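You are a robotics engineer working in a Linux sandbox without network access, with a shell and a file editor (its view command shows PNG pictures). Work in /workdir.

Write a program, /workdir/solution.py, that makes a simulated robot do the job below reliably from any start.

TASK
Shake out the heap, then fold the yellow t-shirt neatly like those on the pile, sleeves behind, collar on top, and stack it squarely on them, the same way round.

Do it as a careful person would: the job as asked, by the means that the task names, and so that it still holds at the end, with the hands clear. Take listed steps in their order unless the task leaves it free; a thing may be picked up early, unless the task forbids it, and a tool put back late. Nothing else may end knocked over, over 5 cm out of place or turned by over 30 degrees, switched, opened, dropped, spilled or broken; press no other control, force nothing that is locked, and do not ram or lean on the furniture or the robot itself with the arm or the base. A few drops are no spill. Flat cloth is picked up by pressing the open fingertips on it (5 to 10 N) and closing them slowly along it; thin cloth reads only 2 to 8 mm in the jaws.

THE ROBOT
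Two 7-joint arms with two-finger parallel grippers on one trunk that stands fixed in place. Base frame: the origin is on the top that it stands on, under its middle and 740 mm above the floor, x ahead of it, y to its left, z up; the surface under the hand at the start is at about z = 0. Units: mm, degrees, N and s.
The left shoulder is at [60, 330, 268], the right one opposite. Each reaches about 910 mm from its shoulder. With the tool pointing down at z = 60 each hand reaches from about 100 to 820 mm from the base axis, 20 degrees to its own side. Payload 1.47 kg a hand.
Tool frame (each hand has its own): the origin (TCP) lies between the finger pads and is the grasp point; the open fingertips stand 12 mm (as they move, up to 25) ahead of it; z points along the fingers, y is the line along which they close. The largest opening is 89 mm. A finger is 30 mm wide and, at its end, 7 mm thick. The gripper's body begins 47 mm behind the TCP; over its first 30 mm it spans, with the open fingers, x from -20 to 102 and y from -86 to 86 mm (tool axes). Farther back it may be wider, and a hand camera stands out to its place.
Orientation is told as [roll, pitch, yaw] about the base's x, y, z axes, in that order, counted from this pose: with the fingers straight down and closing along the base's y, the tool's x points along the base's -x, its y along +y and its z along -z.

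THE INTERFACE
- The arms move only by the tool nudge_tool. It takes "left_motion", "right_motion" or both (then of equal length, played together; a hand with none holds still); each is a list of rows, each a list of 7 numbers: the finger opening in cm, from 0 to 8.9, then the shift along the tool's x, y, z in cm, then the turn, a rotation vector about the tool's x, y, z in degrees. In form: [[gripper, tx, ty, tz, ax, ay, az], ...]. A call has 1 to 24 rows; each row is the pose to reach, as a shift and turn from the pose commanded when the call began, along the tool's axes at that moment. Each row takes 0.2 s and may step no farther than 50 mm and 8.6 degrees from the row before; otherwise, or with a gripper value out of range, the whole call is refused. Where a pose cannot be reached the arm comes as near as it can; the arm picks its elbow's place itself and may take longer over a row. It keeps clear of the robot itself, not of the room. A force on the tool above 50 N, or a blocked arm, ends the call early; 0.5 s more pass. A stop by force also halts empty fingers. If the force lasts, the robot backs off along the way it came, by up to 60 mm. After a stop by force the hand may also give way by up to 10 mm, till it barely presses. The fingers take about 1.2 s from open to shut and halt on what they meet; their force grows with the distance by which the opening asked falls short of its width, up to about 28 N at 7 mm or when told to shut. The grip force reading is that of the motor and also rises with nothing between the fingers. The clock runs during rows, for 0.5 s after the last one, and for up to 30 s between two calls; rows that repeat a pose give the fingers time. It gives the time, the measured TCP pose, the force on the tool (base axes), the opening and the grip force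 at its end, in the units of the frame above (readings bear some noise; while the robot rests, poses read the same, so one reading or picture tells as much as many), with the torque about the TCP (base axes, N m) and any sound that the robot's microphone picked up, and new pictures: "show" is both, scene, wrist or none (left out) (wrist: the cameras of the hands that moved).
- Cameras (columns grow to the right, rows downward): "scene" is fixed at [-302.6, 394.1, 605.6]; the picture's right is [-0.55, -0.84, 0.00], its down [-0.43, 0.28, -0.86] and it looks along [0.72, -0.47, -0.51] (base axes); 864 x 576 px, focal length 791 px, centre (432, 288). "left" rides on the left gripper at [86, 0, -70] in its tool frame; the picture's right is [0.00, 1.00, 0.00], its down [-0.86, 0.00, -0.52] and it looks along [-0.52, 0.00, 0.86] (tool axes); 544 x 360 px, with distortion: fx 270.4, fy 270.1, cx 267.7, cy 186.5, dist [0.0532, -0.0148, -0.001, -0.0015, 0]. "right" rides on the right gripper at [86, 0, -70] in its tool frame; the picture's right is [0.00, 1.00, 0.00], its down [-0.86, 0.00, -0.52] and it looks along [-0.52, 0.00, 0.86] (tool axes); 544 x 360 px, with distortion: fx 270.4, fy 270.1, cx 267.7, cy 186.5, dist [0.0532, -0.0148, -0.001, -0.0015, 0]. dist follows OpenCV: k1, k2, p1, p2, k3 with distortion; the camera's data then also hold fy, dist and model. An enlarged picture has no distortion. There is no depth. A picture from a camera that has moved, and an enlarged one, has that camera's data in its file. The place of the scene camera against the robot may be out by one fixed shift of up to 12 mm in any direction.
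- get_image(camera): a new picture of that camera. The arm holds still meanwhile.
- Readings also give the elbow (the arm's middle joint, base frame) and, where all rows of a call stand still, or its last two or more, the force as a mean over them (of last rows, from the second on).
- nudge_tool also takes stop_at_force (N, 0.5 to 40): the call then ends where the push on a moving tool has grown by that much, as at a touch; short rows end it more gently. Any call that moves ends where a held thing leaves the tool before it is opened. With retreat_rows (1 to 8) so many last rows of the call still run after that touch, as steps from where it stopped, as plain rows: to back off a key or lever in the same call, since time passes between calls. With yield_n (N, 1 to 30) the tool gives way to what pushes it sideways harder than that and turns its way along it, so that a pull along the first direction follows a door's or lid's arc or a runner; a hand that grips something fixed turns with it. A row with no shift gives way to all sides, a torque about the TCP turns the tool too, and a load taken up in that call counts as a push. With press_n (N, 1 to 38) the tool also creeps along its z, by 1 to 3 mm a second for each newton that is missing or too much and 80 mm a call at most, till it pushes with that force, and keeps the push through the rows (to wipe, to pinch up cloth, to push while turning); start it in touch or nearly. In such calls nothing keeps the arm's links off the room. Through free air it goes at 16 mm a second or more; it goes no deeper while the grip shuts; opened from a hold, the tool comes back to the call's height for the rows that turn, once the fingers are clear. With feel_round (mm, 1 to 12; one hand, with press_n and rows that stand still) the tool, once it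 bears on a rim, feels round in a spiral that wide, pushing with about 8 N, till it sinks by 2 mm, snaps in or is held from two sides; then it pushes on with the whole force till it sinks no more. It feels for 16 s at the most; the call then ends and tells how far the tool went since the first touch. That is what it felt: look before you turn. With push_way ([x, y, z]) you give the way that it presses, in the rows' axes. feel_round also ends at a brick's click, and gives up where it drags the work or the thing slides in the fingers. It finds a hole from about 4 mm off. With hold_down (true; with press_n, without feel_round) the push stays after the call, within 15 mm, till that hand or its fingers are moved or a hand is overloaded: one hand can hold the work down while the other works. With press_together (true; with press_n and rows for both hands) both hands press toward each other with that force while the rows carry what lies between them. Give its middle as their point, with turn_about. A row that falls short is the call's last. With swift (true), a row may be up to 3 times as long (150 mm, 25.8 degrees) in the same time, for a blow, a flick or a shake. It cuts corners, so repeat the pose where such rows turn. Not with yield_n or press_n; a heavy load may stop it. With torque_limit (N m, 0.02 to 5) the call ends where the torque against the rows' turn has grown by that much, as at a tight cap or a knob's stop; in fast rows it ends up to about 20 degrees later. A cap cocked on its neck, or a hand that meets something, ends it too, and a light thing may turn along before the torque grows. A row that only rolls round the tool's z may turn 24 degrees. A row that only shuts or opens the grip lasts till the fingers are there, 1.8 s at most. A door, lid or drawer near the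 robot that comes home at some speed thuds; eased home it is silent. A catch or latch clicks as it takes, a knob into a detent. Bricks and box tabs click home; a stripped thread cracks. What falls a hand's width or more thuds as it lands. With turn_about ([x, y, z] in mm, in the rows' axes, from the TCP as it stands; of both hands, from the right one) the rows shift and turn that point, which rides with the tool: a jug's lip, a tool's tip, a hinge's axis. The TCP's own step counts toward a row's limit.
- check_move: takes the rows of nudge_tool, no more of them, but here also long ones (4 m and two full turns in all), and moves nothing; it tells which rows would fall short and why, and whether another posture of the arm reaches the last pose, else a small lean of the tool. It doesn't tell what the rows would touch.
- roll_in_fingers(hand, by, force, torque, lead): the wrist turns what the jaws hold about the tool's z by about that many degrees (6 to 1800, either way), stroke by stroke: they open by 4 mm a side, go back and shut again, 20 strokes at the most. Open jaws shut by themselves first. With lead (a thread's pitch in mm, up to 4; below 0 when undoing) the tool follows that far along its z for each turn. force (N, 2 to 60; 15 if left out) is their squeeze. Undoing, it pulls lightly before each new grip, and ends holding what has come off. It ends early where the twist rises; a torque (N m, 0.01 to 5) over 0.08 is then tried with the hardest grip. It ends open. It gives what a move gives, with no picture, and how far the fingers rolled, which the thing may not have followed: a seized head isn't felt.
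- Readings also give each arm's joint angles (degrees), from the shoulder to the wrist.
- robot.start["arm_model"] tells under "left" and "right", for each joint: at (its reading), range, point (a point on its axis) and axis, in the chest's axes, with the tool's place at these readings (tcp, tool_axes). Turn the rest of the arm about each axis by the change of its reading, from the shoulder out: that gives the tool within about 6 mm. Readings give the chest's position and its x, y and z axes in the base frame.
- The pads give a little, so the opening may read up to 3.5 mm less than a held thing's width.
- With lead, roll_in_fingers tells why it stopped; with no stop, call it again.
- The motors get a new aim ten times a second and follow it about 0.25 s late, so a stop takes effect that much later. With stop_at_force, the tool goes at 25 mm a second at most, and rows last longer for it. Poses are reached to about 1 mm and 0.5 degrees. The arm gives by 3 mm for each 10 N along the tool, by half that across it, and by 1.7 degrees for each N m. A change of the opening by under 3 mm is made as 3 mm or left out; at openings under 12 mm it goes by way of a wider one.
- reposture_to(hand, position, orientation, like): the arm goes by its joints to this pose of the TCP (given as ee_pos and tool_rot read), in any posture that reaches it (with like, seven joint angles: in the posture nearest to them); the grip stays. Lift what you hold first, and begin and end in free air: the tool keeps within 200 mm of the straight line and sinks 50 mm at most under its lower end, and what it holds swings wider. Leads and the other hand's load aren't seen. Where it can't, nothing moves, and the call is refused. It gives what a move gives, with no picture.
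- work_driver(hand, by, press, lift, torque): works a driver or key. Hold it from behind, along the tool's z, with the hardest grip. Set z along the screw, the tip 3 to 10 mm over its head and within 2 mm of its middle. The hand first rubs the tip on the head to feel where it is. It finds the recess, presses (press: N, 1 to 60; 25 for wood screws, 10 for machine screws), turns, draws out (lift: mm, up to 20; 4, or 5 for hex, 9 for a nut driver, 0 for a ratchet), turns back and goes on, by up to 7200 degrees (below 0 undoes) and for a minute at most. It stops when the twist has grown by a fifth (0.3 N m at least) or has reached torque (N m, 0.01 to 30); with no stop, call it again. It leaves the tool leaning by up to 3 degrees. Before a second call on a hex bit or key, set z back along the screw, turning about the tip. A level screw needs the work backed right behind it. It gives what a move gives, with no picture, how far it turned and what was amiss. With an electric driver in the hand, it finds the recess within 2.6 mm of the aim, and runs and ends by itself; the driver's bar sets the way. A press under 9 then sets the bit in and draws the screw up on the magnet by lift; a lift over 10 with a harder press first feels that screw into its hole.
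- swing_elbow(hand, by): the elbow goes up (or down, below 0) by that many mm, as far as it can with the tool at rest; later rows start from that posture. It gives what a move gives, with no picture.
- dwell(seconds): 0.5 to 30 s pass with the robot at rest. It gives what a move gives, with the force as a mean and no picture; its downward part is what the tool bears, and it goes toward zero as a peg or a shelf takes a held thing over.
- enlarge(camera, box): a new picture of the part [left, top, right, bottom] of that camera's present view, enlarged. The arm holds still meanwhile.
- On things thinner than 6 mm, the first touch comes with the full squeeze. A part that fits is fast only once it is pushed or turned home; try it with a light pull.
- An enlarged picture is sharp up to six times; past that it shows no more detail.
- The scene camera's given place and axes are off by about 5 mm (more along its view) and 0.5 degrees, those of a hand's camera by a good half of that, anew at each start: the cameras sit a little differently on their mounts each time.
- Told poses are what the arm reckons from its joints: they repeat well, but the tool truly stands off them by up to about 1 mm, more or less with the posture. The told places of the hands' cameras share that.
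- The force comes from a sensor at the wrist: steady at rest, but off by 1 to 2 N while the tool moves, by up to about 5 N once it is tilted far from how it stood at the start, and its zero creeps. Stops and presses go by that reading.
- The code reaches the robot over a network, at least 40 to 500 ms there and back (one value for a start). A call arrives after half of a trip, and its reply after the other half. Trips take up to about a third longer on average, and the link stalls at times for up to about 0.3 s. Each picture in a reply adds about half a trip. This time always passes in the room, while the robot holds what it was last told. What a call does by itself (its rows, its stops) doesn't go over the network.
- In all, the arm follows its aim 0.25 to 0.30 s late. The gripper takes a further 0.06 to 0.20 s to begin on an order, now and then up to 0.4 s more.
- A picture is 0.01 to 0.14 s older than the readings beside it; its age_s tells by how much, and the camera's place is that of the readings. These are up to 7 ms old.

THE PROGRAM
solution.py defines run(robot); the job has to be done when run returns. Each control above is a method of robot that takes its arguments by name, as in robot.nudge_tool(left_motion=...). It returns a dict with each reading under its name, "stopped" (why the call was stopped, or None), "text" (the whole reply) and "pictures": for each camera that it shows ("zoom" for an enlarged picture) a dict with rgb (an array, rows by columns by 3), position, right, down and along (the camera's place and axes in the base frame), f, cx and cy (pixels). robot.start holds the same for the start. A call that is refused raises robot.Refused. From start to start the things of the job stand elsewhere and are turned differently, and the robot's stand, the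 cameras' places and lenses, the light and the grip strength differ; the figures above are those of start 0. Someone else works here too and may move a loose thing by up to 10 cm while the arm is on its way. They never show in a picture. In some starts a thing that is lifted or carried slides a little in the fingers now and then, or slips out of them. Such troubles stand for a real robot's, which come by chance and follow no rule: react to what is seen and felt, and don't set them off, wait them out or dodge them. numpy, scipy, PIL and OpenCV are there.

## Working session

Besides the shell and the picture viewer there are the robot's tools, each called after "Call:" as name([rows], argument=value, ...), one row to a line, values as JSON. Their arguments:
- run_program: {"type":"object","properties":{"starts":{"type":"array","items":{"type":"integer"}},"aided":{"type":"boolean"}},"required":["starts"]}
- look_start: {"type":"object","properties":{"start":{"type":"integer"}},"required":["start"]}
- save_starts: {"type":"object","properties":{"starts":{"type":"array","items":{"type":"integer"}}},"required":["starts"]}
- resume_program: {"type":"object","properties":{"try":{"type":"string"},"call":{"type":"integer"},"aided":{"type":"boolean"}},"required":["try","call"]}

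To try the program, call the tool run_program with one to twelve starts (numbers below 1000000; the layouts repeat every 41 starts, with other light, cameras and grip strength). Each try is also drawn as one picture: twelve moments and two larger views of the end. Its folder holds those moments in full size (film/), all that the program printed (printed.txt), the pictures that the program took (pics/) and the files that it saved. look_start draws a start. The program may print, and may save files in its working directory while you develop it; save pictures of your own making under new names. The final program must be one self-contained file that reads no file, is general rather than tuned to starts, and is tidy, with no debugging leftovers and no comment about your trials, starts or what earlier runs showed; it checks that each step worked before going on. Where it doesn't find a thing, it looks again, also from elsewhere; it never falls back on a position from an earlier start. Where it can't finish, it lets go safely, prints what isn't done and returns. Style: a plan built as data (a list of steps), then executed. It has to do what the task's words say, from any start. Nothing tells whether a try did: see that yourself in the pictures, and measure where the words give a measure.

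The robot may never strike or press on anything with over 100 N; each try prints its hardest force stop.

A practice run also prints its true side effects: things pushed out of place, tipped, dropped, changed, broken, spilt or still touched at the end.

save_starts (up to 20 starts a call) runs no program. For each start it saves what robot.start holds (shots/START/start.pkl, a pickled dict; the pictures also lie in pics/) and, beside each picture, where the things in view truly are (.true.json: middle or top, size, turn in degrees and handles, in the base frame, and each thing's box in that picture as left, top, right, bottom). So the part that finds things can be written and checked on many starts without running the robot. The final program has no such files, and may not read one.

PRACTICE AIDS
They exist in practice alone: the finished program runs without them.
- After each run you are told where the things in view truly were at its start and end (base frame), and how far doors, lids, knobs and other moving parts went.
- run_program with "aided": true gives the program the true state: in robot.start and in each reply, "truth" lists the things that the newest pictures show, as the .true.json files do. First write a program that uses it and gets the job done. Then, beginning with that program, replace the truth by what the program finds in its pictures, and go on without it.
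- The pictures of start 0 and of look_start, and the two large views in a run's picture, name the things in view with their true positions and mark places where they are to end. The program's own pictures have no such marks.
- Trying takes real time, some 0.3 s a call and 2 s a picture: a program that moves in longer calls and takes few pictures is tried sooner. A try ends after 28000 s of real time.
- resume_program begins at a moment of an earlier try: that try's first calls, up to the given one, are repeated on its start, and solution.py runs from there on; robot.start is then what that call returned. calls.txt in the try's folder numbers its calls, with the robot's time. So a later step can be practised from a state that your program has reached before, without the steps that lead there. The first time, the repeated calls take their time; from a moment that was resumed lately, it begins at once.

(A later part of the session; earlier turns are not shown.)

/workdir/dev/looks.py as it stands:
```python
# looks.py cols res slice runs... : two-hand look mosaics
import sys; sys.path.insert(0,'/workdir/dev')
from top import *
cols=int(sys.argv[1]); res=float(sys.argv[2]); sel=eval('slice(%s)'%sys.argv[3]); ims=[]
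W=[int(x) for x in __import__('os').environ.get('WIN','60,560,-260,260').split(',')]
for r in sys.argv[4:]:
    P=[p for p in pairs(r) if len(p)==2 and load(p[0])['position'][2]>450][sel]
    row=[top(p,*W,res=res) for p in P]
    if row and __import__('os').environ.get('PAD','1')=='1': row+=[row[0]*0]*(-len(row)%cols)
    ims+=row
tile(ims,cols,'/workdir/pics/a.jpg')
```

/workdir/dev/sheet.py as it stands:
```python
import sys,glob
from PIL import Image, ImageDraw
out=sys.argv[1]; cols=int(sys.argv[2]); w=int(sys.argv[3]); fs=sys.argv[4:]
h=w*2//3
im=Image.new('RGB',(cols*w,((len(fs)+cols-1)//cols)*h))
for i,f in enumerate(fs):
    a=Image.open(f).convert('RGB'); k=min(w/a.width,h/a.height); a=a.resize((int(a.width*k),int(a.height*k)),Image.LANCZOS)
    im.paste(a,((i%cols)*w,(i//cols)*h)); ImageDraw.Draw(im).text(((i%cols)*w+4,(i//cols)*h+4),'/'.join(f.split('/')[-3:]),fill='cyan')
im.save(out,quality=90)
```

View /workdir/runs/028_start8/film.png

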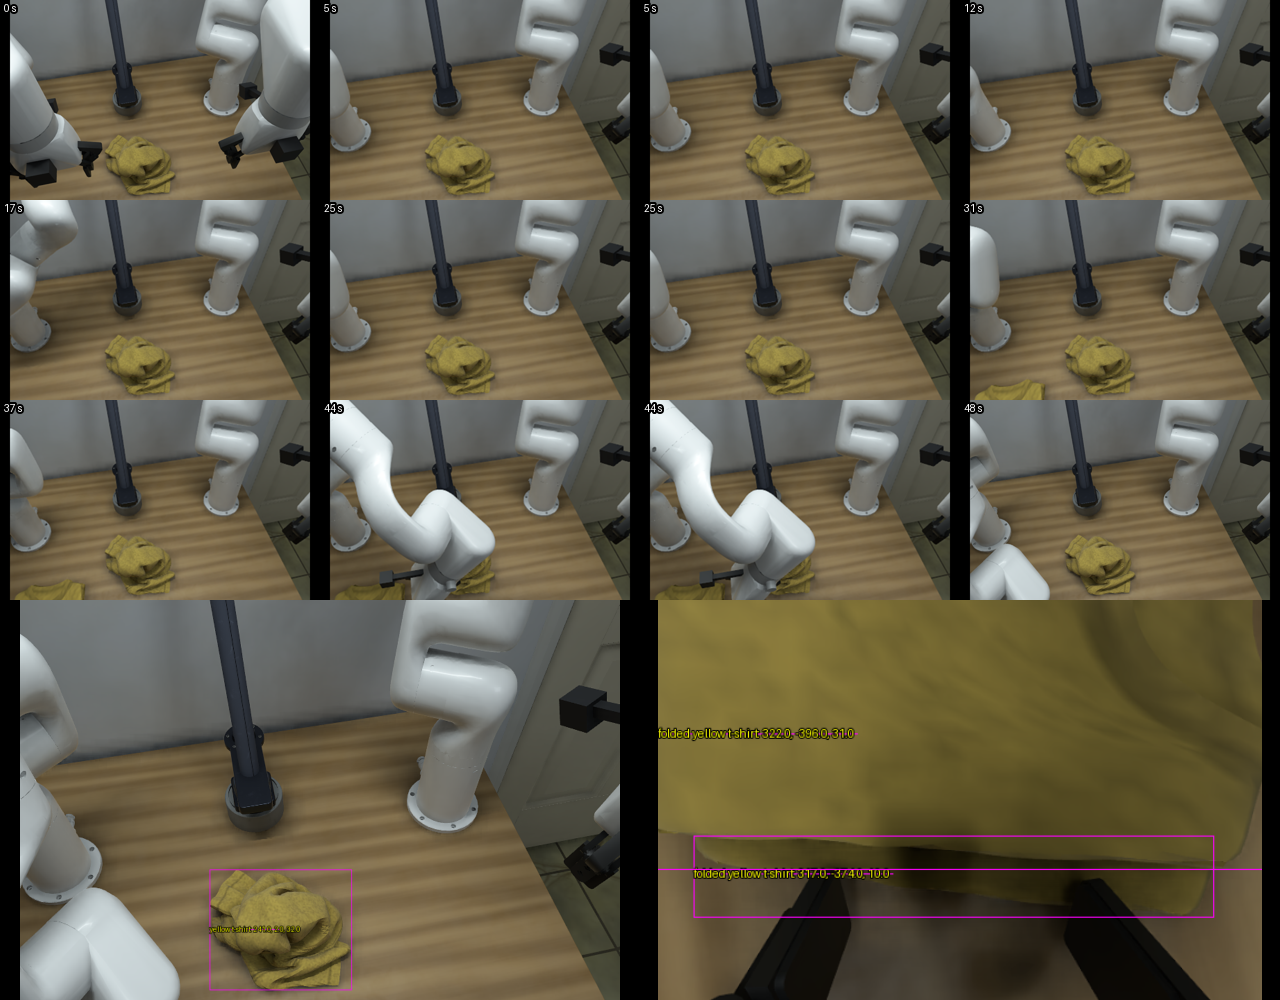

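```bash
cd /workdir; for s in 0 4; do echo "== $s"; cut -c1-200 runs/028_start$s/log.txt | sed 's/, \[189.0, 229.0, 21.0\]//g' | sed -n '8,16p'; done; for s in 2 5 7 9 11 16 26; do echo "== $s"; cut -c1-170 runs/028_start$s/log.txt | sed 's/, \[189.0, 229.0, 21.0\]//g; s/\([0-9]\.[0-9]\)[0-9]*/\1/g' | grep -v 'repos\|wrist\|room' | sed -n '3,30p' | awk '/^GOAL/{n=0} {n++} !(/nudge/ && (n==2||n==4))' | cut -c1-110 | head -13; done
```

```text
== 0
    piles [([305.0, 506.0, 31.0], -178.0), ([315.0, 511.0, 10.0], 179.0)]
SEE [299.9, 507.5] -177.8 216.9 174.9 [1.2000000476837158, 3.4000000953674316] expected
#7 [16s t=14.3] repos {'like': [-36, -32, 0, 153, 0, 58, -124]}  | l [300, 508, 184] [0, 0, 92] F[0.0, -0.2, 0.3] w88.8 e-27 j-37,-32,0,153,0,58,-125
#8 [17s t=15.8] nudge   | l [300, 507, 59] [0, 0, 92] F[-0.3, 0.1, 0.1] w88.8 e47 j-36,-13,-1,164,0,29,-124
#9 [19s t=18.0] nudge {'press_n': 10}  | l [301, 508, 48] [0, 0, 93] F[-1.7, -1.9, 8.2] w89.2 e59 j-36,-10,-1,163,0,27,-124
#10 [25s t=21.7] nudge   | l [379, 255, 48] [0, 0, 90] F[-0.9, 2.6, 8.0] w89.2 e83 j-12,-6,26,158,5,27,-80
#11 [28s t=23.4] nudge   | l [379, 255, 184] [0, 0, 90] F[0.0, 0.0, 0.0] w88.8 e-27 j-10,-27,22,149,12,57,-87
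#12 [30s t=26.1] repos {'like': [4, 4, 0, 83, 9, 120, -161]}  | l [423, 264, 400] [0, 28, 12] F[0.0, 0.0, 0.2] w88.8 e132 j-4,4,9,83,8,120,-161
#13 [32s t=27.2] nudge {'show': 'wrist'}  | l [423, 264, 400] [0, 28, 12] F[0.0, -0.1, 0.2] w88.8 e132 j-4,4,9,83,8,120,-161
== 4
    piles [([151.0, -535.0, 31.0], 9.0), ([140.0, -546.0, 10.0], 6.0)]
SEE [152.3, -537.5] 8.2 214.4 172.8 [3.5, 1.2999999523162842] expected
#7 [16s t=14.1] repos {'like': [-69, -35, 0, 153, 3, 75, 11]}  | r [153, -540, 187] [0, -14, 98] F[0.4, 0.3, -0.1] w89.0 e11 j-68,-35,-2,153,3,75,12
#8 [18s t=15.8] nudge   | r [152, -540, 62] [0, -14, 98] F[0.3, 0.1, -0.4] w89.0 e42 j-66,-18,-3,164,3,47,11
#9 [21s t=17.9] nudge {'press_n': 15}  | r [152, -538, 50] [0, -13, 98] F[-0.3, 1.5, 14.7] w89.3 e45 j-66,-16,-3,166,3,43,11
#10 [30s t=23.1] nudge   | r [380, -255, 47] [0, 0, 90] F[-1.9, -4.8, 9.3] w89.9 e84 j-32,-6,47,157,10,28,96
#11 [33s t=24.9] nudge   | r [378, -255, 184] [0, 0, 90] F[-0.1, -0.1, -0.3] w89.0 e-32 j-26,-32,37,148,22,60,85
#12 [37s t=30.8] repos {'like': [4, 4, 0, 83, 9, 120, -161]}  | r [423, -264, 400] [0, 28, -12] F[1.0, 0.4, -0.4] w89.0 e132 j-6,4,11,83,8,120,-161
#13 [39s t=31.8] nudge {'show': 'wrist'}  | r [423, -264, 400] [0, 28, -12] F[1.1, 0.4, -0.4] w89.0 e132 j-6,4,11,83,8,120,-161
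== 2
SEE [343.1, 525.9] 147.3 216.9 175.6 [3.5, 1.2] expected
    piles [([351.0, 521.0, 31.0], 147.0), ([359.0, 523.0, 10.0], 144.0)]
SEE [346.8, 526.0] 147.4 218.2 176.3 [3.2, 1.2] expected
GOAL [380.0, 255.0] 180.0
#9 [20s t=17.6] nudge   | l [380, 365, 15] [0, 0, 90] F[-0.1, 0.0, -0.3] w88.9 e119 j-19,1,12,160,-2,19,-95
END [379.9, 254.9] 180.0
    piles [([386.0, 256.0, 31.0], -179.0), ([396.0, 256.0, 10.0], 177.0)]
SEE [384.3, 261.8] -178.9 218.2 174.0 [3.4, 1.2] expected [379.9, 254.9] 180.0
GOAL [346.8, 526.0] 147.4
#15 [41s t=35.4] nudge   | l [289, 426, 34] [-12, 16, -124] F[0.1, -2.1, 4.3] w70.8 e15 j20,-20,-39,171,-63,36
END [346.8, 526.0] 147.4
    piles [([391.0, 476.0, 31.0], 128.0), ([362.0, 410.0, 10.0], 144.0)]
SEE [368.9, 453.9] 136.5 240.3 237.9 [3.5, 2.2] expected [346.8, 526.0] 147.4
== 5
SEE [350.2, 570.4] -146.6 214.0 173.5 [1.3, 3.7] expected
    piles [([358.0, 573.0, 31.0], -146.0), ([363.0, 578.0, 10.0], -149.0)]
SEE [354.4, 573.8] -146.5 216.2 174.3 [1.3, 3.7] expected
GOAL [380.0, 255.0] -180.0
#9 [22s t=17.4] nudge   | l [379, 364, 14] [0, 0, 90] F[0.1, 0.4, 0.0] w88.8 e119 j-21,2,15,159,-1,19,-96
END [380.1, 255.0] -180.0
    piles [([385.0, 256.0, 31.0], 179.0), ([395.0, 254.0, 10.0], 177.0)]
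SEE [384.6, 258.7] -180.0 216.3 171.6 [3.7, 1.2] expected [380.1, 255.0] -180.0
GOAL [354.4, 573.8] -146.5
#15 [39s t=34.3] nudge  STOP stopped in row 18 (left hand): the force on the tool passed its limit at 50 N (th
SETBACK stopped in row 18 (left hand): the force on the tool passed its limit at 50 N (the readings are from a
== 7
SEE [274.7, 475.3] 161.8 215.3 175.9 [3.7, 1.5] expected
    piles [([279.0, 479.0, 31.0], 162.0), ([289.0, 481.0, 10.0], 159.0)]
SEE [275.5, 474.5] 162.2 218.0 175.4 [3.7, 1.5] expected
GOAL [380.0, 255.0] 180.0
#9 [25s t=18.5] nudge   | l [361, 352, 15] [0, 0, 94] F[-0.7, 0.7, 0.5] w88.8 e104 j-26,-2,22,163,2,18,-92
END [367.9, 242.7] 183.9
    piles [([355.0, 241.0, 31.0], -176.0), ([367.0, 246.0, 10.0], -179.0)]
SEE [295.7, 148.5] -144.6 413.1 137.6 [3.5, 6.5] expected [367.9, 242.7] 183.9
GOAL [275.5, 474.5] 162.2
#15 [54s t=34.7] nudge   | l [245, 364, 34] [14, -12, 71] F[-0.1, 0.2, -0.1] w56.0 e-5 j23,-25,-26,175,-39,44,
END [277.0, 474.9] 162.2
    piles [([415.0, 363.0, 31.0], 135.0)]
SEE [406.5, 361.9] 135.7 216.1 172.9 [3.5, 1.2] expected [277.0, 474.9] 162.2
== 9
SEE [117.3, -572.0] -13.6 215.8 170.9 [1.2, 3.4] expected
    piles [([113.0, -574.0, 31.0], -13.0), ([103.0, -573.0, 10.0], -16.0)]
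SEE [113.7, -574.5] -13.1 214.7 173.9 [1.2, 3.5] expected
GOAL [260.0, -574.5] 0.0
#9 [24s t=19.4] nudge   | r [130, -575, 14] [0, 1, 0] F[-0.8, -0.1, 0.0] w88.7 e76 j-89,-10,18,172,8,17,101
END [260.0, -574.7] -0.0
    piles [([263.0, -570.0, 31.0], 3.0), ([254.0, -575.0, 10.0], 0.0)]
SEE [263.9, -571.4] 2.9 216.8 173.6 [3.4, 1.2] expected [260.0, -574.7] -0.0
GOAL [380.0, -255.0] 0.0
#15 [47s t=39.6] nudge   | r [379, -364, 16] [0, 0, 90] F[-0.4, -0.9, 1.0] w88.7 e118 j-28,1,21,160,-2,19,85
END [379.9, -255.0] -0.0
    piles [([358.0, -255.0, 31.0], 1.0), ([350.0, -256.0, 10.0], -3.0)]
SEE [359.6, -255.9] 0.8 212.3 171.1 [3.4, 1.2] expected [379.9, -255.0] -0.0
== 11
SEE [136.6, -534.3] -27.0 218.7 175.1 [1.2, 3.5] expected
    piles [([134.0, -532.0, 31.0], -27.0), ([125.0, -536.0, 10.0], -30.0)]
SEE [133.6, -533.3] -27.1 219.7 175.9 [1.2, 3.5] expected
GOAL [260.0, -533.3] 0.0
#9 [20s t=15.8] nudge   | r [133, -538, 26] [-2, -1, 179] F[0.0, 0.1, -0.1] w48.8 e62 j-80,-20,13,177,10,25,-7
END [262.9, -538.0] -0.4
    piles [([267.0, -531.0, 31.0], 1.0), ([257.0, -535.0, 10.0], -1.0)]
SEE [270.7, -531.8] 1.7 222.8 175.6 [3.5, 1.3] expected [262.9, -538.0] -0.4
GOAL [380.0, -255.0] 0.0
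#15 [35s t=31.5] nudge   | r [379, -365, 15] [0, 0, 90] F[-0.2, -0.1, 0.2] w88.8 e118 j-31,1,25,160,-2,19,85
END [379.9, -255.0] -0.0
    piles [([361.0, -257.0, 31.0], -1.0), ([353.0, -256.0, 10.0], -3.0)]
SEE [361.9, -257.1] -0.1 216.0 172.8 [3.5, 1.2] expected [379.9, -255.0] -0.0
== 16
SEE [86.2, -529.3] -16.3 218.5 173.7 [1.3, 3.7] expected
    piles [([83.0, -531.0, 31.0], -18.0), ([73.0, -532.0, 10.0], -20.0)]
SEE [82.2, -529.8] -17.7 219.0 175.4 [1.2, 3.7] expected
GOAL [260.0, -529.8] 0.0
#9 [20s t=19.3] nudge   | r [130, -531, 21] [-4, -2, -180] F[-6.9, 1.6, 12.5] w88.8 e75 j-86,-19,20,176,15,27,
END [260.0, -529.9] -0.0
    piles [([264.0, -536.0, 31.0], 3.0), ([251.0, -539.0, 10.0], 1.0)]
SEE [263.8, -535.3] 3.5 220.4 173.5 [3.7, 1.2] expected [260.0, -529.9] -0.0
GOAL [380.0, -255.0] 0.0
#15 [37s t=35.5] nudge   | r [380, -365, 16] [0, 0, 90] F[-0.5, -0.9, 0.2] w88.8 e118 j-29,1,22,159,-2,20,85
END [379.9, -254.9] -0.0
    piles [([363.0, -258.0, 31.0], -3.0), ([353.0, -256.0, 10.0], -3.0)]
SEE [363.2, -259.2] -1.8 215.8 172.0 [3.7, 1.2] expected [379.9, -254.9] -0.0
== 26
SEE [159.3, -591.8] 16.9 219.0 177.4 [3.5, 1.2] expected
    piles [([159.0, -593.0, 31.0], 17.0), ([149.0, -604.0, 10.0], 15.0)]
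SEE [158.5, -592.7] 17.1 220.8 177.3 [3.4, 1.1] expected
GOAL [260.0, -592.7] -0.0
#9 [26s t=22.1] nudge   | r [131, -592, 15] [0, 0, 0] F[0.4, 0.3, -0.2] w88.8 e72 j-85,-7,12,169,4,17,102
END [260.2, -591.9] 0.1
    piles [([263.0, -594.0, 31.0], 6.0), ([252.0, -602.0, 10.0], 3.0)]
SEE [262.3, -594.8] 6.0 221.9 177.3 [3.4, 1.1] expected [260.2, -591.9] 0.1
GOAL [380.0, -255.0] -0.0
#15 [45s t=41.0] nudge   | r [261, -524, 14] [0, 0, 73] F[-0.1, -0.6, -0.3] w88.8 e77 j-39,-5,-6,168,-3,17,65
#17 [51s t=46.0] nudge   | r [380, -386, 145] [0, 0, 90] F[0.0, -0.4, 0.4] w88.8 e4 j-22,-23,12,153,6,48,75
END [379.9, -255.0] -0.0
    piles [([366.0, -257.0, 31.0], 0.0), ([357.0, -256.0, 10.0], -3.0)]
```

```bash
cd /workdir; for s in 0 4; do echo "== $s"; cut -c1-200 runs/028_start$s/log.txt | sed 's/, \[189.0, 229.0, 21.0\]//g' | sed -n '17,18p'; done; python dev/sheet.py pics/a.jpg 3 500 runs/028_start0/pics/013_left.png runs/028_start4/pics/013_right.png runs/028_start7/pics/012_left.png
```

```text
== 0
    piles [([379.0, 269.0, 31.0], -178.0), ([389.0, 276.0, 10.0], 179.0)]
SEE [375.4, 274.5] -178.4 216.0 174.8 [3.4000000953674316, 1.2000000476837158] expected [380.0, 255.0] -180.0
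== 4
    piles [([373.0, -254.0, 31.0], 2.0), ([355.0, -258.0, 10.0], 0.0)]
SEE [370.8, -253.7] 2.3 219.7 170.6 [3.700000047683716, 1.2999999523162842] expected [380.0, -255.0] -0.0Traceback (most recent call last):
  File "/workdir/dev/sheet.py", line 7, in <module>
    a=Image.open(f).convert('RGB'); k=min(w/a.width,h/a.height); a=a.resize((int(a.width*k),int(a.height*k)),Image.LANCZOS)
      ~~~~~~~~~~^^^
    fp = builtins.open(filename, "rb")
FileNotFoundError: [Errno 2] No such file or directory: 'runs/028_start0/pics/013_left.png'
```

View /workdir/pics/a.jpg

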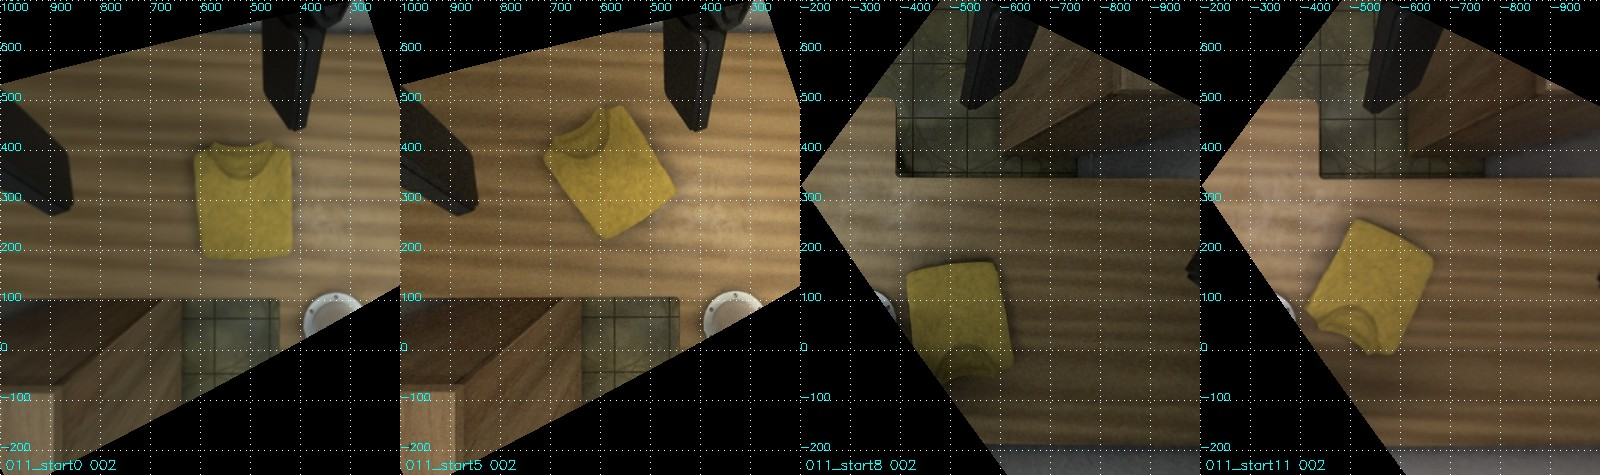

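```bash
cd /workdir
WIN=20,560,-270,270 PAD=0 python dev/looks.py 4 1.35 1,2 runs/011_start{0,3,6,8,9,11,1,2,4,5,7,18}
```

```text
(no output)
```

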